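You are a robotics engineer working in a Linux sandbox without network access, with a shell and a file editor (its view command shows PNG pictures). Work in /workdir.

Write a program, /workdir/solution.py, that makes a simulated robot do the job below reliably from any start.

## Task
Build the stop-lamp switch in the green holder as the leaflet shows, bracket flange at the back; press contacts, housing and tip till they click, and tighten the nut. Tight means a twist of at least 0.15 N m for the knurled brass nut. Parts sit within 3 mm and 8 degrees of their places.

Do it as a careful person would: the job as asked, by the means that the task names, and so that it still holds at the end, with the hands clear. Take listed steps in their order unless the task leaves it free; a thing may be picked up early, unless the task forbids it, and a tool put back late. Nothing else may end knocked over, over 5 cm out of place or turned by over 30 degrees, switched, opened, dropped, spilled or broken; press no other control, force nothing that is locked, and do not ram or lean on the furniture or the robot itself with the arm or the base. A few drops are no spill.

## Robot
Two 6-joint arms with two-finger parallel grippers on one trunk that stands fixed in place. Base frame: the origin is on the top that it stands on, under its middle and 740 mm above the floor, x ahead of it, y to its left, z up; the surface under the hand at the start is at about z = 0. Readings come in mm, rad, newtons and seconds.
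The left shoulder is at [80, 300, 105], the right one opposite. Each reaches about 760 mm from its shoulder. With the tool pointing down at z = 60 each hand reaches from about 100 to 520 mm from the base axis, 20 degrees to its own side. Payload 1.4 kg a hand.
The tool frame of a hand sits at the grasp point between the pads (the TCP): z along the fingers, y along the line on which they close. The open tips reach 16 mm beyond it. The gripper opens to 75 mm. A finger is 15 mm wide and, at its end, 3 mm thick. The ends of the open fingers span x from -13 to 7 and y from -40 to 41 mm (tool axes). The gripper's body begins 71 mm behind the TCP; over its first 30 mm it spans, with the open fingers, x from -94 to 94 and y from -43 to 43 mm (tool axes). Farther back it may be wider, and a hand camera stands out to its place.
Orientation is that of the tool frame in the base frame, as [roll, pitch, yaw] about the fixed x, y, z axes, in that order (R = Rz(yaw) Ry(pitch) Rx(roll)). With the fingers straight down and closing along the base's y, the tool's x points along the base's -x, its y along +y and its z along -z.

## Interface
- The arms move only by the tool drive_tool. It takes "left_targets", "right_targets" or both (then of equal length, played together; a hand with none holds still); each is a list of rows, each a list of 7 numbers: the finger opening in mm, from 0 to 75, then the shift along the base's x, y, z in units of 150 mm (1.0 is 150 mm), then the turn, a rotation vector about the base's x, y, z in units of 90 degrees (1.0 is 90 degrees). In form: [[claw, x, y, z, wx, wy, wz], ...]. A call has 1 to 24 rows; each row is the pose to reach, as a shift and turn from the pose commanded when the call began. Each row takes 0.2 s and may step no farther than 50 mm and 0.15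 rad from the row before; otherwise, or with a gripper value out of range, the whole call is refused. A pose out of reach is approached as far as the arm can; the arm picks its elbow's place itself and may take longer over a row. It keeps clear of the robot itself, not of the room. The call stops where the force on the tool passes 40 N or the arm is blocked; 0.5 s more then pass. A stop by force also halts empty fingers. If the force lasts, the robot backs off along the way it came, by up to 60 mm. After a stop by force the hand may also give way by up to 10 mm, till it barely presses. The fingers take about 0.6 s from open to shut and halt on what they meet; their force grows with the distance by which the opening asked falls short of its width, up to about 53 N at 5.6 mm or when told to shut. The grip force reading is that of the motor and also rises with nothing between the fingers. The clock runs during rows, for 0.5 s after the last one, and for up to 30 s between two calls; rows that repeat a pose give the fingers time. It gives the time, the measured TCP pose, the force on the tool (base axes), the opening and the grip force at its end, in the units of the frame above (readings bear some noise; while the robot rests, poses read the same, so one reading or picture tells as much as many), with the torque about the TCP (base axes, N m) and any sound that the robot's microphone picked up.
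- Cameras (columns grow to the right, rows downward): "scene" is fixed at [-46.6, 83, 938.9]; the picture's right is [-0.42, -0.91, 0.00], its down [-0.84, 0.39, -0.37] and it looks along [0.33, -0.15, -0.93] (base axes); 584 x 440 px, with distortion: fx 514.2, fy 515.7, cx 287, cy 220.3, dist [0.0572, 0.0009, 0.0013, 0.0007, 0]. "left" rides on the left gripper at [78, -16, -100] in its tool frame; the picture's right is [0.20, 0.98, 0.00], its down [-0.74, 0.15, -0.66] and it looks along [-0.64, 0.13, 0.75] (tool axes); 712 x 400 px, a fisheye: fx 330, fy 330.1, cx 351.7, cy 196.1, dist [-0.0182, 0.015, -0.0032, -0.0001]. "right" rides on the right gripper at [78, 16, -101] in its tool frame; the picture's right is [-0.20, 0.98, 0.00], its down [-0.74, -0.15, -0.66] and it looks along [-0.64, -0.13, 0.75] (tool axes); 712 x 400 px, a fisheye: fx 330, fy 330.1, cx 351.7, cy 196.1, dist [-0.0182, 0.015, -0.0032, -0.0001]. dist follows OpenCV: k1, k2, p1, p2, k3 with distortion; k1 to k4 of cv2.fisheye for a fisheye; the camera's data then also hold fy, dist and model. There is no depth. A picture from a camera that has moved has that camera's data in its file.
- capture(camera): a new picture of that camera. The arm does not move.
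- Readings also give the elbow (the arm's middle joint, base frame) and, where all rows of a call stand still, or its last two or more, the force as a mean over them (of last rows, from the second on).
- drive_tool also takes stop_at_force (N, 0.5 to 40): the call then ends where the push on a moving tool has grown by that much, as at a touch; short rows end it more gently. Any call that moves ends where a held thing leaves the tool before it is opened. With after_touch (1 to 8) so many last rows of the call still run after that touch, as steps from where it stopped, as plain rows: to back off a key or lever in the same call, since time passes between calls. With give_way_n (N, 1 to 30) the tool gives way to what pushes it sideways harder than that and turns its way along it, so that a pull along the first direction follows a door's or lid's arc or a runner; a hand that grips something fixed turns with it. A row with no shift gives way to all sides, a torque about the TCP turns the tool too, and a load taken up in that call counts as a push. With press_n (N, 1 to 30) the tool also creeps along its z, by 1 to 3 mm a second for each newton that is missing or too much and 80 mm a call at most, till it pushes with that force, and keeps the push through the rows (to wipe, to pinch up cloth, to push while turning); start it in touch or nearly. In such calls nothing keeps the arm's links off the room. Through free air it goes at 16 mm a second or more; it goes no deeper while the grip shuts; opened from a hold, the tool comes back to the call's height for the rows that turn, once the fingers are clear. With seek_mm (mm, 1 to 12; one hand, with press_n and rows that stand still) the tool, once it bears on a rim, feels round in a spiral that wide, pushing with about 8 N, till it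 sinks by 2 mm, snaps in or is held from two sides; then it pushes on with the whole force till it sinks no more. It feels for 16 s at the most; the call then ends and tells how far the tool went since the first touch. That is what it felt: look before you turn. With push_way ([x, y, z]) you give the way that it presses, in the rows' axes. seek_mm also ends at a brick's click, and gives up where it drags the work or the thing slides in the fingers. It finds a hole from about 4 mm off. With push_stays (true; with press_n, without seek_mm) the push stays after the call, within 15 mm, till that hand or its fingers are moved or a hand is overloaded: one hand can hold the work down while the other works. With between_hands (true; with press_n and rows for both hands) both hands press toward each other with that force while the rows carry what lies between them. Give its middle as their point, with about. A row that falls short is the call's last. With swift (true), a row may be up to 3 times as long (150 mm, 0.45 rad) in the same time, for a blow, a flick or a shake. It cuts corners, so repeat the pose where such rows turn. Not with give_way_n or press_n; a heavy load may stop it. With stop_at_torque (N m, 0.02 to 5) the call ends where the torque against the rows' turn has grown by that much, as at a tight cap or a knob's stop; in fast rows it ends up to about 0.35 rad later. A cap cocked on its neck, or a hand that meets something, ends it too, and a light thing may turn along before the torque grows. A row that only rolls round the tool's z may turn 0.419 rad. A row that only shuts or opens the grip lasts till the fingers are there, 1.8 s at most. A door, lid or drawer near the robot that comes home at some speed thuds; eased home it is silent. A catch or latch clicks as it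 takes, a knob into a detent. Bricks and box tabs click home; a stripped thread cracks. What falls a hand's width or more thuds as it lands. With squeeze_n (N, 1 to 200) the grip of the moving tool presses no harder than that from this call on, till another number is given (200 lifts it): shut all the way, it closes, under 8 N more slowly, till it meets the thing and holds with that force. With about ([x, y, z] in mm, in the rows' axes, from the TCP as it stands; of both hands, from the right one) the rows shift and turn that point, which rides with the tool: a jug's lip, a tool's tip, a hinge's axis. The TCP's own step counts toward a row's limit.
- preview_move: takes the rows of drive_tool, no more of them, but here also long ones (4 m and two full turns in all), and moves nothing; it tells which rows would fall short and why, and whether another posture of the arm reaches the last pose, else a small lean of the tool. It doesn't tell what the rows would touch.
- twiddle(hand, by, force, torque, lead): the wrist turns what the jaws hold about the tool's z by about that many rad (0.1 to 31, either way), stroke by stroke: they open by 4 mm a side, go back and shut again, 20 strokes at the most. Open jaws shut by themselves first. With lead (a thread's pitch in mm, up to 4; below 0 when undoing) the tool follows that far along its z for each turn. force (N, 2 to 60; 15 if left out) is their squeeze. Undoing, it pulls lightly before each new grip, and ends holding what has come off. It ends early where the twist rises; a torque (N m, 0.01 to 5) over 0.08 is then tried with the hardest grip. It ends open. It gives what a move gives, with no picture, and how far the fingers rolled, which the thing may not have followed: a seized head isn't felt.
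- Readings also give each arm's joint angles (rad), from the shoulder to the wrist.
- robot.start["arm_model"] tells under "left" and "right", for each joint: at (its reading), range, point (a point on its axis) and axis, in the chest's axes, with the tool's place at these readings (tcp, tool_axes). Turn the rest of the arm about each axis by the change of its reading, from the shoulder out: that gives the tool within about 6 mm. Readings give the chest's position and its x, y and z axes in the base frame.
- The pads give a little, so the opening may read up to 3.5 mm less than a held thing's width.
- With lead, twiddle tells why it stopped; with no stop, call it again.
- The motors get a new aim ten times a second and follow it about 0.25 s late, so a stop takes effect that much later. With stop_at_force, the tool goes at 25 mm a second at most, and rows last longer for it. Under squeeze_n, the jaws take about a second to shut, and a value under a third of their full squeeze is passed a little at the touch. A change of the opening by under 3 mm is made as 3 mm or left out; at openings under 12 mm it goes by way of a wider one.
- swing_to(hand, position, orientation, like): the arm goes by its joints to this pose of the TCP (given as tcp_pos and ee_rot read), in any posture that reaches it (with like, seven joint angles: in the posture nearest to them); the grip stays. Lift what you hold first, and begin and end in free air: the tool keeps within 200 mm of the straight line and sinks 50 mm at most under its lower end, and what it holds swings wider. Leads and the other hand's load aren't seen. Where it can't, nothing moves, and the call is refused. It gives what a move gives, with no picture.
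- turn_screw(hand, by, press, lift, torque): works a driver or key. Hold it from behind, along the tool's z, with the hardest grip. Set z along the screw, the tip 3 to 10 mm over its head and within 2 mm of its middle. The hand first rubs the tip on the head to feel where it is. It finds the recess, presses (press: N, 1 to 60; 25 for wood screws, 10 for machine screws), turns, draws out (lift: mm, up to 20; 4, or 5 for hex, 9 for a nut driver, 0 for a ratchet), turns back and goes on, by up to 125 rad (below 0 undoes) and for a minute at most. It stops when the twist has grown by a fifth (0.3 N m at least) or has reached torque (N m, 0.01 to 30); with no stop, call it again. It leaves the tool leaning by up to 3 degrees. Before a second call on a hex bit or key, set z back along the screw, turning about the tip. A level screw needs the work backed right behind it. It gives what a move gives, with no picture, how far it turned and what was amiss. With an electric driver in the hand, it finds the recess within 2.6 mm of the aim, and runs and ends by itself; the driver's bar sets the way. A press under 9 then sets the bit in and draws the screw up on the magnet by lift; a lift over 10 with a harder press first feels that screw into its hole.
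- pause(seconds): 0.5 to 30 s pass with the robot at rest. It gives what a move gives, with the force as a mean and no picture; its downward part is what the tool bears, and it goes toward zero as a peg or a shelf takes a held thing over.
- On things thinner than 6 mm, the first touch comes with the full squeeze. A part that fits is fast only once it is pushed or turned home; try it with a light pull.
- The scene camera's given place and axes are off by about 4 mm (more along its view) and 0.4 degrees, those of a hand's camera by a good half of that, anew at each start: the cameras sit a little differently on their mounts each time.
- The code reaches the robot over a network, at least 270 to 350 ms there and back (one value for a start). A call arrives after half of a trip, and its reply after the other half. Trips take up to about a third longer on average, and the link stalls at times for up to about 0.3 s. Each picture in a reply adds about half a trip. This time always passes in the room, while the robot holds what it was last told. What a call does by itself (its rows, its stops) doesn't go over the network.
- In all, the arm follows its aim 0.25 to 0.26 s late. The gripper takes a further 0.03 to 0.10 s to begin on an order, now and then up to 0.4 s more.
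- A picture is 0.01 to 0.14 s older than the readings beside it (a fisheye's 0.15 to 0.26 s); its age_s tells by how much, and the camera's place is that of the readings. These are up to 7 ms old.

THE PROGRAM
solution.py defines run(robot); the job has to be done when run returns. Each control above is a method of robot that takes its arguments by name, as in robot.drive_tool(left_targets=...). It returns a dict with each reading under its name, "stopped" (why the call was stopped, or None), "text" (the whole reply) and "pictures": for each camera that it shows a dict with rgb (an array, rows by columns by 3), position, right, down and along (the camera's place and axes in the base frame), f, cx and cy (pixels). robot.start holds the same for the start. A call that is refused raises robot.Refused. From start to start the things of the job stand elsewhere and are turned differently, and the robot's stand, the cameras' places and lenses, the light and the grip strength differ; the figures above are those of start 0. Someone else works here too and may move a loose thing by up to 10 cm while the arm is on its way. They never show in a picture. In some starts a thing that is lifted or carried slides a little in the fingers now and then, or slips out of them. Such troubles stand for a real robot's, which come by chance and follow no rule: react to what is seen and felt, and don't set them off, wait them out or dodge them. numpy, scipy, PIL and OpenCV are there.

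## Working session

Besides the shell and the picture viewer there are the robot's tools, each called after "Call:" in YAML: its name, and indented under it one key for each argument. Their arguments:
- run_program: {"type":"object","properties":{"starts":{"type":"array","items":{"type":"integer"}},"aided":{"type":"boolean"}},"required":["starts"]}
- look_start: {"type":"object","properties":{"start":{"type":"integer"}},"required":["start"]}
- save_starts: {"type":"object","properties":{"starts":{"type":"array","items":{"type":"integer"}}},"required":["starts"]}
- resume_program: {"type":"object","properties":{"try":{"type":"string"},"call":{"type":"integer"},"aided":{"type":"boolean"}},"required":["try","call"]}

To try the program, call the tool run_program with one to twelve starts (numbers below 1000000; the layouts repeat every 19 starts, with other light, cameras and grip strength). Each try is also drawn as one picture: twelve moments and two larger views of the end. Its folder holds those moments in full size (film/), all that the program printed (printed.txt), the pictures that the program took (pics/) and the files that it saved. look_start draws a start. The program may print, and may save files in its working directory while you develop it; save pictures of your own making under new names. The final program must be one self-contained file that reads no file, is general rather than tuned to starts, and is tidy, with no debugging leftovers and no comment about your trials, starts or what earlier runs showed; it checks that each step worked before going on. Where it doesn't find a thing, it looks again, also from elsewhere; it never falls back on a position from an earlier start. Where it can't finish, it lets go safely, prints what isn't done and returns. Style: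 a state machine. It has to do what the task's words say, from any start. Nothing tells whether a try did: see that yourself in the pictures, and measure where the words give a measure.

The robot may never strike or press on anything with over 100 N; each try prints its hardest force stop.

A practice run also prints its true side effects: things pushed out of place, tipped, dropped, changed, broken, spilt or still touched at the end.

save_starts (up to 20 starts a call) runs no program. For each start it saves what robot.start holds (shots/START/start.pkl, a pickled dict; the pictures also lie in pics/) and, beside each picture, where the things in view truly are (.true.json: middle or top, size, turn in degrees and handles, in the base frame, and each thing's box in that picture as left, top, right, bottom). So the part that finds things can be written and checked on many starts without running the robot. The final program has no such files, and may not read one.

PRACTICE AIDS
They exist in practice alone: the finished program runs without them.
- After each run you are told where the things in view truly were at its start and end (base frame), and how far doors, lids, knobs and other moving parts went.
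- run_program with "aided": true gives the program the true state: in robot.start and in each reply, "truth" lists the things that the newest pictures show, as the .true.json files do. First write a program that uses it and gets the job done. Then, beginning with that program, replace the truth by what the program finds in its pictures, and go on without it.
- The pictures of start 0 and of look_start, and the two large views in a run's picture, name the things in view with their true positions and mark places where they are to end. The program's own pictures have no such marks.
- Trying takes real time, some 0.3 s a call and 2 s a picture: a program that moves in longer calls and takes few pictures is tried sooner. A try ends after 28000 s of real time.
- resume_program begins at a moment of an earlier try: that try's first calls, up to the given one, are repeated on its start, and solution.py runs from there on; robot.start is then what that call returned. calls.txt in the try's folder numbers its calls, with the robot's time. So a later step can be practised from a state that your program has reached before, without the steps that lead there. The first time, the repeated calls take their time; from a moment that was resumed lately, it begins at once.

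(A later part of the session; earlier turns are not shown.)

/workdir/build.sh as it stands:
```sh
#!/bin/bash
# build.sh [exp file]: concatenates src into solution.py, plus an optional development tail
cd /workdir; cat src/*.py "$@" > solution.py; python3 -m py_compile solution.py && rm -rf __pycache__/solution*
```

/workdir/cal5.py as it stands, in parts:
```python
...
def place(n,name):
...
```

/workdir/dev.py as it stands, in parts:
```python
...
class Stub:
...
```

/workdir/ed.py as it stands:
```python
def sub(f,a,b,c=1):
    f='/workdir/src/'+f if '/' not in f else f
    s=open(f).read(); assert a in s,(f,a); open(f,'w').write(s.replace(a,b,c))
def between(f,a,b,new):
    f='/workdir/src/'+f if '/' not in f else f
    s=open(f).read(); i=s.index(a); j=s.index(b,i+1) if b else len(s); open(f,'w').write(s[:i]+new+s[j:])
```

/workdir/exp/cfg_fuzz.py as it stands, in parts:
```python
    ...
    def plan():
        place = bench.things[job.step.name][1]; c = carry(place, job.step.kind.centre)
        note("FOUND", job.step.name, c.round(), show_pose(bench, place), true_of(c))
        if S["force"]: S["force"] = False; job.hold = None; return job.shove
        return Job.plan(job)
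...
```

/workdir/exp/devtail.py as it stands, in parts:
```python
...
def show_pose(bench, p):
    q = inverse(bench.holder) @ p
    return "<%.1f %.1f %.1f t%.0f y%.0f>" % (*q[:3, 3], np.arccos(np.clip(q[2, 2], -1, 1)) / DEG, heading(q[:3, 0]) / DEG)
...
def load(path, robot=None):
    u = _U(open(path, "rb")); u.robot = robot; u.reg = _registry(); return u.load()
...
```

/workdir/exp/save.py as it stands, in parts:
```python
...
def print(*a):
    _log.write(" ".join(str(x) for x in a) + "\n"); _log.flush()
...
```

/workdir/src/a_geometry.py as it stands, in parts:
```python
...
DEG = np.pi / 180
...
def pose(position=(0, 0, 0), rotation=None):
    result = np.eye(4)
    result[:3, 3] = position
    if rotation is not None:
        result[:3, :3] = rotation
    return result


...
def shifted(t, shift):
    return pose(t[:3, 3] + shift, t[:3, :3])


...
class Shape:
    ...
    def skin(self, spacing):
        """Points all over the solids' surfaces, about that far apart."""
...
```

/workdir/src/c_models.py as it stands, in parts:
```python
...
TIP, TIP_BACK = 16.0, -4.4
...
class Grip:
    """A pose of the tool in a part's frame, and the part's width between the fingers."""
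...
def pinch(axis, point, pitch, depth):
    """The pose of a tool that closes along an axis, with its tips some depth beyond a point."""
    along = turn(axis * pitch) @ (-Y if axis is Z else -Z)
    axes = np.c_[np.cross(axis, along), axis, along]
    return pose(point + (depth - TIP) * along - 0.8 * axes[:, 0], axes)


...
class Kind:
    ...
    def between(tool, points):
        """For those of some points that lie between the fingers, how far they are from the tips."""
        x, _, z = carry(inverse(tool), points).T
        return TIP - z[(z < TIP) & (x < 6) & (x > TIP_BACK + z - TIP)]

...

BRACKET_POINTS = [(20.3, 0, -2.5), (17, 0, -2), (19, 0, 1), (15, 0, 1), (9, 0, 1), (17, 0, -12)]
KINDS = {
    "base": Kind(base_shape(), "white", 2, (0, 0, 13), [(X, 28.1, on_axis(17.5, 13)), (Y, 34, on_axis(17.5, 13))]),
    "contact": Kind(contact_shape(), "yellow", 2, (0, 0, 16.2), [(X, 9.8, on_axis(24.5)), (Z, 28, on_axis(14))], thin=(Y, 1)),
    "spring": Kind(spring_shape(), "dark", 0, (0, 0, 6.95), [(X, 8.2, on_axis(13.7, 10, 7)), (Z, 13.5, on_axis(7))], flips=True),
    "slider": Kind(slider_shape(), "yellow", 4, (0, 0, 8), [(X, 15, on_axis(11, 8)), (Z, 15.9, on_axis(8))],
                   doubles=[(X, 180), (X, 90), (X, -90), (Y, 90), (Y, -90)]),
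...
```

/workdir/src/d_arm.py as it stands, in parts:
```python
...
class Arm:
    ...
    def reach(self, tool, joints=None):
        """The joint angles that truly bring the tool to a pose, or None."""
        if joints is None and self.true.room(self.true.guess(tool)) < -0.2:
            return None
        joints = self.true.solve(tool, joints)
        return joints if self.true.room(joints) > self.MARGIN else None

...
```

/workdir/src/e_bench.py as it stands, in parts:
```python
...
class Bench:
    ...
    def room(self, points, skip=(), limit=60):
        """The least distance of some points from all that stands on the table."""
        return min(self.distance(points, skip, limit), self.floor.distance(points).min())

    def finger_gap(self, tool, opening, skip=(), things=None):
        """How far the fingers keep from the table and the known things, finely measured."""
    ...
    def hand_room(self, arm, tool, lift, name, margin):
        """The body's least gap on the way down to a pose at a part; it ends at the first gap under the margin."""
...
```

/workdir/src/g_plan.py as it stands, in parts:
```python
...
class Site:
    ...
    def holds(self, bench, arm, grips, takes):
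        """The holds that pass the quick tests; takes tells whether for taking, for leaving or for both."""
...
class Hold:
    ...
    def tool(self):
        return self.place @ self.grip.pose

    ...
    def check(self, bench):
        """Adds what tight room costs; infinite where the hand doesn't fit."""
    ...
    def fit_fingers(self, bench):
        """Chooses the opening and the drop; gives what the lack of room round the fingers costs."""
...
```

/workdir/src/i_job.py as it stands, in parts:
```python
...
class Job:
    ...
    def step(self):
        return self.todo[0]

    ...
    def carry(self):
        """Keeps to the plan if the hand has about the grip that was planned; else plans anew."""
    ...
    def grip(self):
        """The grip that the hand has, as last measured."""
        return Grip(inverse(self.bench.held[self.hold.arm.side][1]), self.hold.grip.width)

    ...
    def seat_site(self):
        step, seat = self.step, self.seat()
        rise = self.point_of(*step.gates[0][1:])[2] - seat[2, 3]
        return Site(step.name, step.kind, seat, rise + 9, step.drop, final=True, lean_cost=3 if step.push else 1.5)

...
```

```bash
cd /workdir && cat > t4.py <<'EOF'
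from dev import *
import dev
dev.note=lambda *a: print("     ",*a)
for r in sorted(glob.glob('runs/027_start*'))[:9]:
    c=sorted(glob.glob(r+'/ck/*_bracket_plan.pkl'))
    if not c: continue
    job=load(c[0],Stub())['job']; b=job.bench; job.misses=0; b.ruled_out=[]
    kind=job.step.kind
    print(r, job.step.kind is KINDS['bracket'], len(kind.grips), show_pose(b,b.things['bracket'][1]))
    seat=job.seat_site()
    hs=seat.holds(b,b.right,[g for g in kind.grips if g.cost<6],[False])
    for h in hs: h.check(b)
    ok=[h for h in hs if np.isfinite(h.cost)]
    print(len(hs),len(ok),sorted({(round(h.cost,1),round(np.arccos(min(1,-h.tool[2,2]))/DEG)) for h in ok})[:12])
    t=time.time(); job.plan(); print(time.time()-t)
EOF
python3 t4.py 2>&1 | cut -c1-330; grep -h " way " runs/027_start4[0-3]/log.txt | grep -i -A0 bracket | head -5 | cut -c1-330; diff bak/src_09/c_models.py src/c_models.py | head -80
```

```text
runs/027_start38 True 1856 <-99.4 -33.9 7.8 t34 y108>
205 1 [(np.float64(2.2), 8)]
      way 4.5 548 3 {right <-99.4 -33.9 7.8 t34 y108> c2.3 lean26 cl-162 w26 o35 d0.0 tip[19.5  0.  -1.6]} {right <0.6 -0.7 60.0 t0 y3> c2.2 lean8 cl93 w26 o31 d1.5 tip[19.5  0.  -1.6]}
0.1297469139099121
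runs/027_start39 True 1856 <-207.1 -40.5 7.8 t34 y131>
199 0 []
      way inf 378871 47
19.667731761932373
runs/027_start41 True 1856 <2.6 99.0 7.8 t34 y-81>
210 0 []
      way inf 384197 61
19.122074604034424
runs/027_start43 True 1856 <-79.8 -45.0 7.8 t34 y-69>
210 1 [(np.float64(2.1), 8)]
      way 9.4 36227 10 {right <-79.8 -45.0 7.8 t34 y-69> c0.0 lean4 cl21 w26 o35 d0.0 tip[18.2  0.  -6.6]} {right <-174.1 4.9 7.8 t34 y20> c5.0 lean4 cl110 w26 o31 d0.0 tip[18.2  0.  -6.6]} {right <-174.1 4.9 7.8 t34 y20> c2.3 lean26 cl110 w26 o35 d0.0 tip[19.5  0.  -1.6]} {right <0.1 -0.6 60.1 t0 y2> c2.1 lean8 cl92 w26 o31 d1.
1.5548548698425293
runs/027_start52 True 1856 <-46.8 -59.0 11.7 t26 y141>
210 0 []
      way inf 291974 84
17.728891849517822
runs/027_start53 True 1856 <-74.5 -271.4 7.8 t34 y9>
210 0 []
      way inf 294736 62
16.1952486038208
runs/027_start61 True 1856 <-166.4 -34.6 7.8 t34 y22>
214 0 []
      way inf 290294 62
15.580926179885864
runs/027_start66 True 1856 <-31.0 -113.8 25.4 t16 y46>
210 0 []
      way inf 293863 202
21.106647729873657
38c38
< BALL_RADII = np.array([50, 42, 42, 42, 50, 70, 66, 50, 45, 45, 45, 48, 46, 48, 42])
---
> BALL_RADII = np.array([50, 42, 42, 42, 50, 78, 66, 50, 45, 45, 45, 48, 46, 48, 42])
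44a45,48
> FINGER_ENDS = np.vstack([carry(place, FINGER.corners[0]) for place in finger_places(0)])
> HAND_ENDS = np.array([(97, 0, -86), (-95, 0, -71), (-95, 0, -47)])
> 
> 
93c97,98
<     return Shape(1).box(15, 15, 0, 15.9, "yellow").ring(7.1, 15.9).ring(9.6, 0).rim(15, 15, 5.5).rim(15, 15, 8.9)
---
>     shape = Shape(1).box(15, 15, 0, 15.9, "yellow")
>     return shape.marks().ring(7.1, 15.9).ring(10.7, 0).rim(15, 15, 5.5).rim(15, 15, 8.9)
130,131c135,136
<     shape = Shape(1).cone(13.2, 13.2, 0, 10.5, "red", rims=(0,)).ring(6, 0)
<     return shape.cone(13.2, 11.2, 10.5, 11.6, "red", rims=(1,))
---
>     shape = Shape(1).cone(13.2, 13.2, 0, 10.5, "red", rims=(0,))
>     return shape.cone(13.2, 11.2, 10.5, 11.6, "red", rims=(1,)).marks().ring(6, 0)
165a171
>     Doubles are the turns that only small marks on the thing give away.
168c174
<     def __init__(self, shape, tint, fold, centre, pinches=(), flips=False, thin=None):
---
>     def __init__(self, shape, tint, fold, centre, pinches=(), flips=False, thin=None, doubles=()):
173c179,181
<         self.rests = [rest for rest in self.find_rests() if self.steadiness(rest) > (1 if shape.sheets else 0.09)]
---
>         self.rests = sorted((rest for rest in self.find_rests() if self.steadiness(rest) > 0.09),
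>                             key=lambda rest: self.steadiness(rest) < 0.12)
>         self.doubles = [pose(self.centre) @ spun(axis, angle * DEG) @ pose(-self.centre) for axis, angle in doubles]
179c187
<             self.grips = [grip for grip in self.grips if carry(inverse(grip.pose), self.corners)[:, 2].min() < TIP - 3.3]
---
>             self.grips = [grip for grip in self.grips if self.between(grip.pose, shape.skin(1.5)).max(initial=0) > 3.3]
181c189,190
<                 grip.cost += 1.8 * max(0, abs(grip.pose[2, 0]) - 0.5) * max(0, 8 - self.bite(grip.pose))
---
>                 bite = 0.5 * len(self.between(grip.pose, np.arange(0.25, shape.high[2], 0.5)[:, None] * Z))
>                 grip.cost += 1.8 * max(0, abs(grip.pose[2, 0]) - 0.5) * max(0, 8 - bite)
189,192c198,202
<     def bite(self, tool):
<         """The length of the thing's axis that lies between the fingers."""
<         x, _, z = carry(inverse(tool), np.arange(0.25, self.shape.high[2], 0.5)[:, None] * Z).T
<         return 0.5 * ((z < TIP) & (x < 6) & (x > TIP_BACK + z - TIP)).sum()
---
>     @staticmethod
>     def between(tool, points):
>         """For those of some points that lie between the fingers, how far they are from the tips."""
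>         x, _, z = carry(inverse(tool), points).T
>         return TIP - z[(z < TIP) & (x < 6) & (x > TIP_BACK + z - TIP)]
271c281,282
<     "slider": Kind(slider_shape(), "yellow", 4, (0, 0, 8), [(X, 15, on_axis(11, 8)), (Z, 15.9, on_axis(8))]),
---
>     "slider": Kind(slider_shape(), "yellow", 4, (0, 0, 8), [(X, 15, on_axis(11, 8)), (Z, 15.9, on_axis(8))],
>                    doubles=[(X, 180), (X, 90), (X, -90), (Y, 90), (Y, -90)]),
278c289,290
<     "tip": Kind(tip_shape(), "red", 0, (0, 0, 6), [(X, 13.2, on_axis(7.5, 6)), (Z, 11.6, on_axis(5.8))]),
---
>     "tip": Kind(tip_shape(), "red", 0, (0, 0, 6), [(X, 13.2, on_axis(7.5, 6)), (Z, 11.6, on_axis(5.8))],
>                 doubles=[(X, 180)]),
```

```bash
cd /workdir && cat > t4.py <<'EOF'
from dev import *
import dev
for r in sorted(glob.glob('runs/027_start*'))[:3]:
    c=sorted(glob.glob(r+'/ck/*_bracket_plan.pkl'))
    job=load(c[0],Stub())['job']; b=job.bench; job.misses=0; b.ruled_out=[]
    kind=job.step.kind
    pitches = np.arange(-24, 24) * 7.5 * DEG
    allg=[Grip(pinch(axis, point, pitch, depth), width, 0.4 * rank + cost) for axis,width,points in [(Y, 26, BRACKET_POINTS), (-Y, 26, BRACKET_POINTS), (X, 32, [(2, 8, 1), (2, -8, 1)])] for rank,point in enumerate(points) for depth,cost in ((4.5, 0), (2.5, 0.4), (0.9, 1.5)) for pitch in pitches]
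    seat=job.seat_site()
    hs=seat.holds(b,b.right,allg,[False])
    print(r,len(hs), 'lift',seat.lift)
    import collections; why=collections.Counter()
    for h in hs:
        body=b.hand_room(h.arm,h.tool,seat.lift,'bracket',3)
        f=h.fit_fingers(b)
        bt=kind.between(h.grip.pose,kind.shape.skin(1.5)).max(initial=0)
        why[(body>=3,np.isfinite(f),bt>3.3)]+=1
        if np.isfinite(f): print('   lean %.0f'%(np.degrees(np.arcsin(h.grip.pose[0,2]))),'tip',carry(h.grip.pose,TIP*Z).round(1),'body %.1f fing %.1f bite %.1f'%(body,f,bt),'drop',h.drop,'gap %.1f'%b.finger_gap(shifted(h.tool,h.drop*Z),26,('bracket',)))
    print(why)
EOF
python3 t4.py 2>&1 | cut -c1-330; grep -h "carry" runs/027_start*/log.txt | grep "w26"| grep "60\.[0-9] t" | cut -c1-200
```

```text
runs/027_start38 216 lift 37.3471114488445
   lean -7 tip [19.5  0.  -1.6] body 51.4 fing 1.3 bite 3.4 drop 1.5 gap 0.5
   lean 7 tip [19.9  0.   0.2] body 50.0 fing 0.9 bite 2.6 drop 1.5 gap 0.9
   lean 0 tip [19.8  0.   0.1] body 49.2 fing 0.3 bite 1.9 drop 1.5 gap 1.5
   lean -7 tip [19.7  0.   0. ] body 51.4 fing 0.2 bite 1.8 drop 1.0 gap 1.5
   lean 7 tip [15.9  0.   0.2] body 50.6 fing 1.8 bite 2.6 drop 1.5 gap 0.8
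   lean 0 tip [15.8  0.   0.1] body 49.3 fing 1.2 bite 1.9 drop 1.5 gap 1.0
   lean -7 tip [15.7  0.   0. ] body 50.5 fing 1.0 bite 2.3 drop 1.5 gap 0.9
Counter({(True, np.False_, np.True_): 198, (True, np.True_, np.False_): 6, (False, np.False_, np.True_): 6, (True, np.False_, np.False_): 5, (True, np.True_, np.True_): 1})
runs/027_start39 210 lift 35.83742248642152
   lean 7 tip [19.9  0.   0.2] body 50.8 fing 0.9 bite 2.6 drop 1.5 gap 0.7
   lean 0 tip [19.8  0.   0.1] body 49.6 fing 0.3 bite 1.9 drop 1.5 gap 1.4
   lean 7 tip [15.9  0.   0.2] body 51.3 fing 1.9 bite 2.6 drop 1.5 gap 0.8
   lean 0 tip [15.8  0.   0.1] body 50.1 fing 1.3 bite 1.9 drop 1.5 gap 1.0
   lean 0 tip [2.  7.3 0. ] body -1.0 fing 0.6 bite 3.0 drop 1.5 gap 0.8
   lean 0 tip [ 2.  -8.7  0. ] body 50.0 fing 0.5 bite 2.5 drop 1.5 gap 1.1
   lean 0 tip [ 2.  -8.5 -0.1] body 51.3 fing 1.1 bite 3.2 drop 1.5 gap 0.4
Counter({(True, np.False_, np.True_): 191, (False, np.False_, np.True_): 8, (True, np.True_, np.False_): 6, (True, np.False_, np.False_): 4, (False, np.True_, np.False_): 1})
runs/027_start41 222 lift 36.09017796947117
   lean -7 tip [19.5  0.  -1.6] body -1.0 fing 1.2 bite 3.4 drop 1.5 gap 0.6
   lean 7 tip [19.9  0.   0.2] body 49.2 fing 0.9 bite 2.6 drop 1.5 gap 0.9
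   lean 0 tip [19.8  0.   0.1] body 49.1 fing 0.3 bite 1.9 drop 1.5 gap 1.5
   lean -7 tip [19.7  0.   0. ] body -1.0 fing 0.2 bite 1.8 drop 1.0 gap 1.6
   lean 7 tip [15.9  0.   0.2] body 50.1 fing 1.7 bite 2.6 drop 1.5 gap 0.9
   lean 0 tip [15.8  0.   0.1] body 48.5 fing 1.2 bite 1.9 drop 1.5 gap 1.0
   lean -7 tip [15.7  0.   0. ] body -1.0 fing 0.9 bite 2.3 drop 1.5 gap 0.8
Counter({(True, np.False_, np.True_): 195, (False, np.False_, np.True_): 14, (True, np.False_, np.False_): 6, (True, np.True_, np.False_): 4, (False, np.True_, np.False_): 2, (False, np.True_, np.True_): 1})
[444] carry {right <0.6 -0.7 60.0 t0 y3> c2.2 lean8 cl93 w26 o31 d1.5 tip[19.5  0.  -1.6]}
[404] carry {right <0.0 -0.4 60.2 t0 y3> c1.0 lean8 cl93 w26 o31 d1.5 tip[19.9  0.   0.2]}
[450] carry {right <0.6 0.3 60.1 t0 y2> c1.0 lean8 cl93 w26 o31 d1.5 tip[19.9  0.   0.2]}
[455] carry {right <0.1 -0.6 60.1 t0 y2> c2.0 lean8 cl92 w26 o31 d1.5 tip[19.5  0.  -1.6]}
[440] carry {right <-0.2 -0.4 60.1 t0 y3> c1.0 lean8 cl93 w26 o31 d1.5 tip[19.9  0.   0.2]}
[463] carry {right <-0.5 0.4 60.1 t0 y2> c1.1 lean8 cl92 w26 o31 d1.5 tip[19.9  0.   0.2]}
[544] carry {right <-0.1 -0.5 60.3 t0 y3> c1.1 lean8 cl93 w26 o31 d1.5 tip[19.9  0.   0.2]}
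[467] carry {right <0.2 -0.6 60.3 t0 y2> c1.1 lean8 cl92 w26 o31 d1.5 tip[19.9  0.   0.2]}
```

```bash
cd /workdir && grep -H "carry" runs/0*/log.txt | grep "w26"| grep -E "(59|60)\.[0-9] t" | sed -E 's/runs\/([0-9]+_start[0-9]+).*(y-?[0-9]+>.*)/\1 \2/' | cut -c1-120
```

```text
014_start0 y-0> c1.5 lean8 cl90 w26 o31 d1.5 tip[15.7  0.   0. ]}
021_start20 y3> c1.5 lean0 cl93 w26 o31 d1.5 tip[15.8  0.   0.1]}
021_start20 y3> c1.3 lean6 cl94 w26 o31 d0.5 tip[23.9  0.2 -7.2]}
024_start27 y3> c0.6 lean0 cl93 w26 o31 d1.5 tip[19.8  0.   0.1]}
024_start29 y2> c1.2 lean0 cl93 w26 o31 d1.5 tip[15.8  0.   0.1]}
024_start30 y2> c0.4 lean0 cl92 w26 o31 d1.5 tip[19.8  0.   0.1]}
024_start31 y3> c1.7 lean8 cl93 w26 o31 d1.5 tip[19.5  0.  -1.6]}
025_start32 y3> c0.4 lean0 cl93 w26 o31 d1.5 tip[19.8  0.   0.1]}
025_start34 y3> c0.3 lean0 cl93 w26 o31 d1.5 tip[19.8  0.   0.1]}
025_start35 y3> c0.5 lean0 cl93 w26 o31 d1.5 tip[19.8  0.   0.1]}
025_start36 y3> c0.3 lean0 cl92 w26 o31 d1.5 tip[19.8  0.   0.1]}
025_start37 y2> c0.7 lean0 cl92 w26 o31 d1.5 tip[19.8  0.   0.1]}
025_start37 y2> c2.3 lean1 cl92 w26 o31 d1.5 tip[21.7 -0.1 -2.3]}
025_start40 y3> c2.0 lean8 cl92 w26 o31 d1.5 tip[19.5  0.  -1.6]}
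027_start38 y3> c2.2 lean8 cl93 w26 o31 d1.5 tip[19.5  0.  -1.6]}
027_start39 y3> c1.0 lean8 cl93 w26 o31 d1.5 tip[19.9  0.   0.2]}
027_start41 y2> c1.0 lean8 cl93 w26 o31 d1.5 tip[19.9  0.   0.2]}
027_start43 y2> c2.0 lean8 cl92 w26 o31 d1.5 tip[19.5  0.  -1.6]}
027_start52 y3> c1.0 lean8 cl93 w26 o31 d1.5 tip[19.9  0.   0.2]}
027_start53 y2> c1.1 lean8 cl92 w26 o31 d1.5 tip[19.9  0.   0.2]}
027_start61 y3> c1.1 lean8 cl93 w26 o31 d1.5 tip[19.9  0.   0.2]}
027_start66 y2> c1.1 lean8 cl92 w26 o31 d1.5 tip[19.9  0.   0.2]}
028_start50 y3> c1.1 lean8 cl93 w26 o31 d1.5 tip[19.9  0.   0.2]}
028_start51 y3> c1.0 lean8 cl93 w26 o31 d1.5 tip[19.9  0.   0.2]}
028_start54 y3> c1.0 lean8 cl93 w26 o31 d1.5 tip[19.9  0.   0.2]}
028_start54 y3> c3.5 lean8 cl93 w26 o31 d1.5 tip[19.9  0.   0.2]}
028_start54 y3> c3.9 lean8 cl93 w26 o31 d0.0 tip[23.1  0.2 -4. ]}
```

```bash
cd /workdir && cat > t4.py <<'EOF'
from dev import *
import dev
for r in sorted(glob.glob('runs/027_start*'))[:3]:
    c=sorted(glob.glob(r+'/ck/*_bracket_plan.pkl'))
    job=load(c[0],Stub())['job']; b=job.bench; job.misses=0; b.ruled_out=[]
    kind=job.step.kind
    seat=job.seat_site()
    print(r, show_pose(b,seat.place), show_pose(b,b.things['housing'][1]))
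    for x in (19.3,20.3,21,21.5):
      for z in (-2.5,0):
        out=[]
        for pitch in (-15,-7.5,0,7.5,15):
            g=pinch(Y,(x,0,z),pitch*DEG,4.5); tool=shifted(seat.place@g,1.5*Z)
            j=b.right.reach(tool)
            out.append('%4.1f/%s/%.1f'%(b.finger_gap(tool,26,('bracket',)),'-' if j is None else '%.2f'%b.right.true.room(j),kind.between(g,kind.shape.skin(1.5)).max(initial=0)))
        print(x,z,out, carry(g,6*X+TIP*Z).round(1))
EOF
python3 t4.py 2>&1 | cut -c1-330
```

```text
runs/027_start38 <0.6 -0.7 60.0 t0 y3> <0.3 -0.4 25.1 t1 y0>
19.3 -2.5 ['-0.7/0.63/10.4', '-0.7/0.49/9.7', '-0.7/0.35/9.0', '-1.2/0.21/8.8', '-1.5/0.06/8.5'] [13.1  0.  -5.5]
19.3 0 ['-0.3/0.62/7.8', '-0.4/0.48/7.2', '-0.7/0.34/6.5', '-1.2/0.20/6.3', '-1.5/0.05/6.1'] [13.1  0.  -3. ]
20.3 -2.5 ['-0.2/0.63/10.5', ' 0.1/0.49/9.7', ' 0.3/0.35/9.0', '-0.2/0.21/8.7', '-0.6/0.06/8.3'] [14.1  0.  -5.5]
20.3 0 [' 0.4/0.62/7.9', ' 0.4/0.48/7.2', ' 0.3/0.34/6.5', '-0.2/0.20/6.2', '-0.6/0.05/5.8'] [14.1  0.  -3. ]
21 -2.5 [' 0.5/0.62/10.5', ' 0.7/0.49/9.6', ' 0.9/0.35/9.0', ' 0.5/0.21/8.6', ' 0.0/0.06/8.1'] [14.8  0.  -5.5]
21 0 [' 0.9/0.62/8.0', ' 1.0/0.48/7.1', ' 1.0/0.34/6.5', ' 0.5/0.20/6.1', ' 0.0/0.05/5.7'] [14.8  0.  -3. ]
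21.5 -2.5 [' 0.8/0.62/10.5', ' 1.2/0.49/9.7', ' 1.4/0.35/9.0', ' 1.0/0.21/8.5', ' 0.5/0.06/7.9'] [15.3  0.  -5.5]
21.5 0 [' 1.4/0.61/7.9', ' 1.5/0.48/7.2', ' 1.5/0.34/6.5', ' 0.9/0.20/6.0', ' 0.5/0.05/5.5'] [15.3  0.  -3. ]
runs/027_start39 <0.0 -0.4 60.2 t0 y3> <0.3 -0.2 25.3 t1 y1>
19.3 -2.5 ['-0.8/0.53/10.4', '-0.7/0.38/9.7', '-0.7/0.23/9.0', '-1.2/0.08/8.8', '-1.6/-/8.5'] [13.1  0.  -5.5]
19.3 0 ['-0.3/0.52/7.8', '-0.4/0.37/7.2', '-0.7/0.22/6.5', '-1.2/0.07/6.3', '-1.6/-/6.1'] [13.1  0.  -3. ]
20.3 -2.5 ['-0.2/0.53/10.5', ' 0.1/0.38/9.7', ' 0.2/0.23/9.0', '-0.3/0.07/8.7', '-0.7/-/8.3'] [14.1  0.  -5.5]
20.3 0 [' 0.4/0.52/7.9', ' 0.4/0.37/7.2', ' 0.3/0.22/6.5', '-0.3/0.06/6.2', '-0.7/-/5.8'] [14.1  0.  -3. ]
21 -2.5 [' 0.4/0.53/10.5', ' 0.7/0.38/9.6', ' 0.9/0.23/9.0', ' 0.4/0.07/8.6', '-0.0/-/8.1'] [14.8  0.  -5.5]
21 0 [' 0.9/0.52/8.0', ' 1.0/0.37/7.1', ' 1.0/0.22/6.5', ' 0.4/0.06/6.1', '-0.0/-/5.7'] [14.8  0.  -3. ]
21.5 -2.5 [' 0.9/0.53/10.5', ' 1.2/0.38/9.7', ' 1.4/0.23/9.0', ' 0.9/0.07/8.5', ' 0.4/-/7.9'] [15.3  0.  -5.5]
21.5 0 [' 1.4/0.52/7.9', ' 1.4/0.37/7.2', ' 1.5/0.22/6.5', ' 0.9/0.06/6.0', ' 0.5/-/5.5'] [15.3  0.  -3. ]
runs/027_start41 <0.6 0.3 60.1 t0 y2> <0.6 0.2 25.2 t0 y-0>
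19.3 -2.5 ['-0.8/0.61/10.4', '-0.7/0.47/9.7', '-0.7/0.33/9.0', '-1.2/0.19/8.8', '-1.6/-/8.5'] [13.1  0.  -5.5]
19.3 0 ['-0.3/0.60/7.8', '-0.4/0.46/7.2', '-0.7/0.32/6.5', '-1.2/0.18/6.3', '-1.4/-/6.1'] [13.1  0.  -3. ]
20.3 -2.5 ['-0.2/0.61/10.5', ' 0.1/0.47/9.7', ' 0.3/0.33/9.0', '-0.3/0.18/8.7', '-0.7/-/8.3'] [14.1  0.  -5.5]
20.3 0 [' 0.4/0.60/7.9', ' 0.4/0.46/7.2', ' 0.3/0.32/6.5', '-0.3/0.17/6.2', '-0.7/-/5.8'] [14.1  0.  -3. ]
21 -2.5 [' 0.5/0.61/10.5', ' 0.7/0.47/9.6', ' 1.0/0.33/9.0', ' 0.4/0.18/8.6', ' 0.0/-/8.1'] [14.8  0.  -5.5]
21 0 [' 1.0/0.60/8.0', ' 1.0/0.46/7.1', ' 1.0/0.32/6.5', ' 0.4/0.17/6.1', ' 0.0/-/5.7'] [14.8  0.  -3. ]
21.5 -2.5 [' 0.9/0.61/10.5', ' 1.2/0.47/9.7', ' 1.4/0.33/9.0', ' 0.9/0.18/8.5', ' 0.5/-/7.9'] [15.3  0.  -5.5]
21.5 0 [' 1.4/0.60/7.9', ' 1.5/0.46/7.2', ' 1.5/0.32/6.5', ' 0.9/0.17/6.0', ' 0.5/-/5.5'] [15.3  0.  -3. ]
```

```bash
cd /workdir && cat > p.py <<'EOF'
from ed import *
sub('c_models.py', "BRACKET_POINTS = [(20.3, 0, -2.5), (17, 0, -2), (19, 0, 1), (15, 0, 1), (9, 0, 1), (17, 0, -12)]", "BRACKET_POINTS = [(20.7, 0, 0), (21.3, 0, -2), (17, 0, -2), (19, 0, 1), (15, 0, 1), (9, 0, 1), (17, 0, -12)]")
EOF
python3 p.py; cat dev.py | head -30; cat > t4.py <<'EOF'
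from dev import *
import dev
dev.note=lambda *a: print("     ",*a)
for r in sorted(glob.glob('runs/02[57]_start*')):
    c=sorted(glob.glob(r+'/ck/*_bracket_plan.pkl'))
    if not c: continue
    job=load(c[0],Stub())['job']; b=job.bench; job.misses=0; b.ruled_out=[]
    [a.true.limits.__setitem__((2,0),0.7) for a in (b.left,b.right)]
    print(r); job.plan()
EOF
python3 t4.py 2>&1 | sed -E 's/ cl-?[0-9]+//g; s/right/R/g; s/ w26//g'| cut -c1-330
```

```text
import glob,pickle,json,sys,time
for f in sorted(glob.glob('/workdir/src/*.py'))+['/workdir/exp/devtail.py']: exec(compile(open(f).read(),f,'exec'))
from tools import grid
Dev.logname='/dev/stdout';Dev.snaps=False
def note(*a): print(*a)
def truth(n):
    T={}
    for f in glob.glob(f'/workdir/shots/{n%19}/pics/*.true.json'):
        for t in json.load(open(f))['things']: T[t['name'].split()[-1] if 'switch plunger' not in t['name'] else 'x']=t
    return T
def trace(*a): pass
def traces(path):
    f=open(path,'rb');L=[]
    while True:
        try: L.append(pickle.load(f))
        except EOFError: return L
def plot(series,w=1200,h=190,step=5):
    im=np.full((h,w,3),255,np.uint8);lo=min(np.min(s) for s,_ in series);hi=max(np.max(s) for s,_ in series)
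    Y=lambda v:h-6-(v-lo)/(hi-lo+1e-9)*(h-12)
    for g in np.arange(np.ceil(lo/step)*step,hi,step): cv2.line(im,(0,int(Y(g))),(w,int(Y(g))),(200,200,200) if g else (120,120,120),1)
    for s,c in series:
        P=np.int32(np.c_[np.linspace(6,w-6,len(s)),Y(np.array(s))]*8);cv2.polylines(im,[P],False,c,1,cv2.LINE_AA,3)
        for p in P: cv2.circle(im,tuple(map(int,p)),14,c,-1,cv2.LINE_AA,3)
    im[-1]=0;return im
def bundle(make, p0, obs, free_pose=(0.6,0.01), it=6, reaches=(3,2.5,2,1.6,1.6,1.6), sd=1.0):
    """obs: list of (views, place, others); fits params of make(params)->Shape (same point count not needed)."""
    p=np.array(p0,float); places=[o[1] for o in obs]
    for reach in reaches:
        S=make(p); rows=[];rhs=[];n=len(p);N=n+6*len(obs)
        D=[]
runs/025_start32
      way 4.3 476 4 {R <-47.5 -235.9 7.8 t34 y-52> c2.2 lean34 o35 d0.0 tip[21.5  0.  -2.5]} {R <-0.7 -0.3 60.2 t0 y3> c2.0 lean0 o31 d1.5 tip[21.5  0.  -2.5]}
runs/025_start34
      way 9.3 38117 95 {R <-74.3 -270.9 7.8 t34 y10> c0.0 lean4 o35 d0.0 tip[18.6  0.  -4.1]} {R <-180.2 28.7 7.8 t34 y20> c5.0 lean4 o31 d0.0 tip[18.6  0.  -4.1]} {R <-180.2 28.7 7.8 t34 y20> c1.9 lean26 o35 d0.0 tip[21.2  0.  -2.6]} {R <0.5 -0.3 60.2 t0 y3> c2.4 lean8 o31 d1.5 tip[21.2  0.  -2.6]}
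runs/025_start35
      way 5.5 570 8 {R <-159.4 -49.4 7.8 t34 y109> c3.4 lean34 o35 d0.0 tip[22.1  0.  -6.5]} {R <-0.4 -0.2 60.2 t0 y3> c2.1 lean0 o31 d0.0 tip[22.1  0.  -6.5]}
runs/025_start36
      way 8.9 37276 12 {R <-169.9 -32.0 7.8 t34 y-36> c0.0 lean4 o35 d0.0 tip[18.6  0.  -4.1]} {R <-115.9 -1.4 7.8 t34 y41> c5.0 lean4 o31 d0.0 tip[18.6  0.  -4.1]} {R <-115.9 -1.4 7.8 t34 y41> c1.5 lean26 o35 d0.0 tip[21.2  0.  -2.6]} {R <0.5 -0.7 60.1 t0 y3> c2.3 lean8 o31 d1.5 tip[21.2  0.  -2.6]}
runs/025_start37
      way 10.0 36939 76 {left <-214.7 -14.2 7.8 t34 y99> c0.5 lean4 o35 d0.0 tip[17.3  0.  -3.1]} {left <-177.6 6.3 7.8 t34 y20> c5.0 lean4 o31 d0.0 tip[17.3  0.  -3.1]} {R <-177.6 6.3 7.8 t34 y20> c2.2 lean34 o35 d0.0 tip[22.1  0.  -6.5]} {R <-0.7 -0.2 60.2 t0 y2> c2.3 lean0 o31 d0.0 tip[22.1  0.  -6.5]}
runs/025_start40
      way 9.8 38229 11 {R <-102.3 0.3 7.8 t34 y-131> c0.0 lean4 o35 d0.0 tip[17.3  0.  -3.1]} {R <-169.3 75.1 7.8 t34 y160> c5.7 lean4 o31 d0.0 tip[17.3  0.  -3.1]} {R <-169.3 75.1 7.8 t34 y160> c1.8 lean34 o35 d0.0 tip[21.5  0.  -4.5]} {R <0.0 0.0 60.1 t0 y3> c2.3 lean0 o31 d0.0 tip[21.5  0.  -4.5]}
runs/027_start38
      way 4.1 597 4 {R <-99.4 -33.9 7.8 t34 y108> c2.2 lean34 o35 d0.0 tip[21.5  0.  -2.5]} {R <0.6 -0.7 60.0 t0 y3> c1.9 lean0 o31 d1.5 tip[21.5  0.  -2.5]}
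runs/027_start39
      way 6.5 604 14 {R <-207.1 -40.5 7.8 t34 y131> c4.2 lean41 o35 d0.0 tip[21.8  0.  -2.4]} {R <0.0 -0.4 60.2 t0 y3> c2.3 lean8 o31 d0.0 tip[21.8  0.  -2.4]}
runs/027_start41
      way 10.1 37629 13 {R <2.6 99.0 7.8 t34 y-81> c0.0 lean4 o35 d0.0 tip[17.3  0.  -3.1]} {R <-170.0 10.7 7.8 t34 y140> c5.9 lean4 o31 d0.0 tip[17.3  0.  -3.1]} {R <-170.0 10.7 7.8 t34 y140> c1.8 lean34 o35 d0.0 tip[21.5  0.  -4.5]} {R <0.6 0.3 60.1 t0 y2> c2.3 lean0 o31 d0.0 tip[21.5  0.  -4.5]}
runs/027_start43
      way 9.2 37850 11 {R <-79.8 -45.0 7.8 t34 y-69> c0.0 lean4 o35 d0.0 tip[18.6  0.  -4.1]} {R <-174.1 4.9 7.8 t34 y20> c5.0 lean4 o31 d0.0 tip[18.6  0.  -4.1]} {R <-174.1 4.9 7.8 t34 y20> c1.8 lean34 o35 d0.0 tip[21.5  0.  -4.5]} {R <0.1 -0.6 60.1 t0 y2> c2.3 lean0 o31 d0.0 tip[21.5  0.  -4.5]}
runs/027_start52
      way 3.5 697 4 {R <-46.8 -59.0 11.7 t26 y141> c1.0 lean19 o35 d0.0 tip[21.2  0.  -2.6]} {R <-0.2 -0.4 60.1 t0 y3> c2.5 lean8 o31 d1.5 tip[21.2  0.  -2.6]}
runs/027_start53
      way 9.3 38121 95 {R <-74.5 -271.4 7.8 t34 y9> c0.0 lean4 o35 d0.0 tip[18.6  0.  -4.1]} {R <-182.5 26.4 7.8 t34 y20> c5.0 lean4 o31 d0.0 tip[18.6  0.  -4.1]} {R <-182.5 26.4 7.8 t34 y20> c1.9 lean26 o35 d0.0 tip[21.2  0.  -2.6]} {R <-0.5 0.4 60.1 t0 y2> c2.3 lean8 o31 d1.5 tip[21.2  0.  -2.6]}
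runs/027_start61
      way 8.9 37188 95 {R <-166.4 -34.6 7.8 t34 y22> c0.0 lean4 o35 d0.0 tip[18.6  0.  -4.1]} {R <-181.5 7.9 7.8 t34 y20> c5.0 lean4 o31 d0.0 tip[18.6  0.  -4.1]} {R <-181.5 7.9 7.8 t34 y20> c1.5 lean26 o35 d0.0 tip[21.2  0.  -2.6]} {R <-0.1 -0.5 60.3 t0 y3> c2.4 lean8 o31 d1.5 tip[21.2  0.  -2.6]}
runs/027_start66
      way 2.9 536 6 {R <-31.0 -113.8 25.4 t16 y46> c0.6 lean11 o35 d0.0 tip[22.1  0.  -4.4]} {R <0.2 -0.6 60.3 t0 y2> c2.3 lean8 o31 d0.0 tip[22.1  0.  -4.4]}
```

```bash
cd /workdir && (for p in bracket base "left contact" spring ; do timeout 280 python3 -u mc.py "$p" 24 1; done > m1.log 2>&1 &) ; for p in slider plunger housing washer nut tip; do timeout 200 python3 -u mc.py "$p" 24 2; done > m2.log 2>&1; sleep 20; cut -c1-200 m1.log m2.log
```

```text
021_start20 rest 2 <-185.5 -89.3 18.0 t90 y6> gap34 ['r0>0', 'r45>33t', 'r34>0!'] 20s
021_start25 rest 4 <-96.2 -36.9 2.0 t180 y112> gap22 ['r30>44t', 'r30>48t', 'r26>8!'] 31s
024_start28 rest 4 <12.8 -65.2 2.0 t180 y-38> gap2 ['r0>0', 'l30>44t', 'r45>33t', 'r26>8!'] 41s
024_start30 rest 4 <-112.4 -26.3 2.0 t180 y-27> gap29 ['r45>29t', 'r45>33t', 'r34>0!'] 25s
024_start31 rest 4 <-147.1 -68.7 2.0 t180 y-69> gap52 ['FAIL'] 11s
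025_start34 rest 3 <-118.2 -333.4 13.0 t90 y147> gap60 ['r38>38', 'l22>33t', 'r26>8!'] 22s
025_start40 rest 1 <-131.5 -15.7 13.0 t90 y-22> gap19 ['l8>8', 'r22>33t', 'r26>8!'] 17s
027_start41 rest 4 <-9.4 66.9 2.0 t180 y6> gap8 ['r45>29t', 'l45>33t', 'r4>4', 'r34>0!'] 31s
021_start22 rest 5 <-49.9 -54.0 28.0 t180 y54> gap5 ['r23>20', 'r32>32t', 'r30>30!'] 10s
025_start33 rest 3 <-48.9 47.5 21.6 t137 y-77> gap4 ['l32>32t', 'r30>30', 'r0>0!'] 6s
025_start34 rest 5 <3.7 106.4 28.0 t180 y-93> gap13 ['r8>11t', 'l25>40t', 'r45>15!'] 10s
025_start35 rest 4 <-24.2 60.1 23.6 t144 y146> gap2 ['r13>29t', 'l32>45', 'r30>30!'] 9s
025_start40 rest 4 <99.7 -11.1 23.6 t144 y-45> gap43 ['r6>35t', 'l25>40t', 'r45>15!'] 9s
025_start42 rest 4 <-50.1 -48.0 23.6 t144 y158> gap3 ['r21>24t', 'r32>32t', 'r30>30!'] 10s
025_start47 rest 5 <-65.0 222.2 28.0 t180 y153> gap9 ['l38>5', 'l32>45', 'r30>30!'] 8s
027_start41 rest 4 <-95.1 38.7 23.6 t144 y-117> gap17 ['r21>24t', 'r32>32t', 'r30>30!'] 8s
base [0.54, 0.5, 0.27, 0.45, 0.37, 0.1] [((0, 1), 2), ((1, 1), 4), ((1, 2), 1), ((2, 1), 2), ((2, 2), 5), ((3, 2), 2), ((3, 3), 1), ((4, 3), 4), ((5, 3), 3)]
021_start24 rest 1 <-79.6 93.8 3.0 t83 y-18> gap2 ['FAIL'] 11s
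021_start25 rest 0 <-38.2 50.7 0.5 t90 y-59> gap5 ['FAIL'] 8s
024_start27 rest 1 <19.1 77.6 3.0 t83 y77> gap5 ['FAIL'] 11s
024_start28 rest 1 <-58.9 221.1 3.0 t83 y169> gap23 ['l10>32t', 'r7>8', 'r38>52!'] 7s
024_start29 rest 1 <-24.5 181.0 3.0 t83 y150> gap8 ['FAIL'] 10s
024_start30 rest 1 <-7.7 147.0 3.0 t83 y105> gap25 ['l7>40t', 'r7>8', 'r38>52!'] 9s
025_start32 rest 1 <-120.7 57.2 3.0 t83 y147> gap28 ['l10>32t', 'l7>7', 'r37>52!'] 8s
025_start34 rest 1 <-59.5 31.8 3.0 t83 y93> gap26 ['l10>32t', 'r7>8', 'r38>52!'] 8s
025_start35 rest 1 <-38.2 45.6 3.0 t83 y-82> gap1 ['FAIL'] 10s
025_start36 rest 1 <4.7 92.0 3.0 t83 y37> gap15 ['FAIL'] 13s
025_start37 rest 1 <0.5 186.6 3.0 t83 y7> gap6 ['FAIL'] 3s
025_start40 rest 1 <-40.3 202.3 3.0 t83 y-36> gap9 ['l10>33t', 'r7>7', 'r37>52!'] 10s
027_start38 rest 0 <-49.9 64.4 0.5 t90 y26> gap1 ['FAIL'] 1s
027_start41 rest 1 <7.0 144.2 3.0 t83 y7> gap12 ['FAIL'] 12s
027_start46 rest 1 <-32.2 74.4 3.0 t83 y22> gap1 ['FAIL'] 13s
027_start52 rest 1 <42.1 104.6 3.0 t83 y20> gap48 ['r7>40t', 'r7>8', 'r38>52!'] 11s
left contact [9.74, 0.1] [((0, 'F'), 2), ((0, 2), 8), ((1, 'F'), 8), ((1, 3), 6)]
021_start25 rest 2 <-125.7 35.4 15.9 t180 y-156> gap38 ['l23>34t', 'r30>30t', 'r0>0!'] 15s
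024_start31 rest 2 <41.7 36.9 15.9 t180 y163> gap1 ['r30>27t', 'r30>30t', 'r0>0!'] 7s
027_start39 rest 2 <104.2 76.1 15.9 t180 y-172> gap60 ['r15>42t', 'l30>30t', 'r0>0!'] 15s
027_start41 rest 2 <-17.3 54.7 15.9 t180 y-40> gap0 ['l30>27t', 'l30>30t', 'r0>0!'] 14s
slider [0.94, 1.0, 0.95] [((0, 1), 8), ((0, 2), 1), ((1, 1), 4), ((1, 2), 4), ((2, 2), 3), ((2, 3), 4)]
plunger [0.67, 0.11] [((0, 1), 5), ((0, 2), 4), ((1, 1), 15)]
021_start20 rest 3 <-92.6 -3.1 51.0 t180 y139> gap39 ['r30>31t', 'l37>33t', 'r8>8!'] 19s
021_start24 rest 1 <-146.7 -26.3 17.0 t90 y81> gap9 ['r0>0', 'l30>35t', 'r0>0!'] 17s
024_start27 rest 3 <-47.4 -216.9 51.0 t180 y-150> gap10 ['r38>23t', 'r37>33t', 'r8>8!'] 12s
025_start32 rest 3 <-96.3 -15.5 51.0 t180 y-74> gap35 ['r30>31t', 'r37>33t', 'r8>8!'] 9s
025_start35 rest 3 <14.4 -150.6 51.0 t180 y61> gap1 ['r30>31t', 'r22>48t', 'r8>8!'] 11s
025_start47 rest 3 <-201.5 -155.1 51.0 t180 y108> gap4 ['r38>28t', 'r30>35t', 'r0>0!'] 17s
027_start38 rest 3 <20.9 -207.2 51.0 t180 y-57> gap32 ['r30>31t', 'r30>40t', 'r0>0!'] 11s
027_start43 rest 3 <-91.9 21.5 51.0 t180 y43> gap30 ['r30>31t', 'r30>40t', 'r0>0!'] 18s
027_start52 rest 3 <41.8 -67.5 51.0 t180 y-34> gap8 ['r30>31t', 'l37>33t', 'r0>0!'] 17s
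washer [11.67, 0.21] [((0, 1), 15), ((1, 1), 7), ((1, 2), 2)]
nut [2.66, 0.39] [((0, 1), 8), ((1, 1), 16)]
021_start20 rest 2 <-17.0 -170.4 11.6 t180 y-68> gap9 ['r30>38t', 'l30>25t', 'r0>0!'] 8s
024_start29 rest 2 <16.2 -150.5 11.6 t180 y-155> gap42 ['r30>38t', 'l15>40t', 'r0>0!'] 8s
024_start30 rest 2 <48.9 -160.3 11.6 t180 y-171> gap60 ['r38>31t', 'r30>25t', 'r0>0!'] 7s
025_start32 rest 2 <-96.5 120.4 11.6 t180 y-122> gap13 ['l30>38t', 'r30>25t', 'r0>0!'] 7s
025_start35 rest 1 <53.1 -117.0 6.5 t90 y119> gap60 ['r0>0', 'l15>40t', 'r0>0!'] 6s
025_start36 rest 2 <43.8 -58.5 11.6 t180 y-24> gap9 ['r38>31t', 'r30>25t', 'r0>0!'] 7s
025_start40 rest 1 <-148.0 -74.5 6.5 t90 y-78> gap60 ['r0>0', 'r37>18t', 'r0>0!'] 7s
027_start39 rest 1 <72.4 -46.9 6.5 t90 y-163> gap31 ['r0>0', 'r30>25t', 'r0>0!'] 7s
027_start41 rest 2 <50.3 163.4 11.6 t180 y4> gap60 ['l30>38t', 'r22>33t', 'r0>0!'] 8s
027_start52 rest 2 <23.8 -138.9 11.6 t180 y21> gap50 ['r38>31t', 'r22>33t', 'r0>0!'] 9s
027_start53 rest 2 <-55.7 -52.1 11.6 t180 y155> gap16 ['r38>31t', 'r22>33t', 'r0>0!'] 10s
027_start61 rest 2 <54.5 70.9 11.6 t180 y-42> gap20 ['l30>38t', 'r22>33t', 'r0>0!'] 9s
028_start50 rest 1 <53.4 16.1 6.5 t90 y-93> gap10 ['r0>0', 'r30>25t', 'r0>0!'] 8s
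028_start51 rest 2 <-89.9 90.8 11.6 t180 y62> gap6 ['r30>38t', 'l15>40t', 'r0>0!'] 9s
021_start20 rest 2 <11.3 -218.3 11.6 t180 y-162> gap38 ['r38>31t', 'l30>25t', 'r0>0!'] 9s
024_start27 rest 1 <-46.7 -42.3 6.5 t90 y36> gap4 ['l15>15', 'l15>40t', 'r0>0!'] 9s
024_start29 rest 2 <3.8 -129.5 11.6 t180 y30> gap30 ['r30>38t', 'l15>40t', 'r0>0!'] 9s
024_start30 rest 2 <20.0 -128.7 11.6 t180 y-164> gap46 ['r38>31t', 'r30>25t', 'r0>0!'] 9s
tip [1.08, 0.61, 0.98] [((0, 1), 1), ((1, 2), 5), ((1, 3), 5), ((2, 3), 13)]
```

```bash
cd /workdir && pkill -f mc.py
rm -rf /tmp/scatter_*; cp exp/cfg_fuzz.py exp/cfg.py; ./build.sh exp/devtail.py; python3 -c "import solution"
```

```text
(no output)
```

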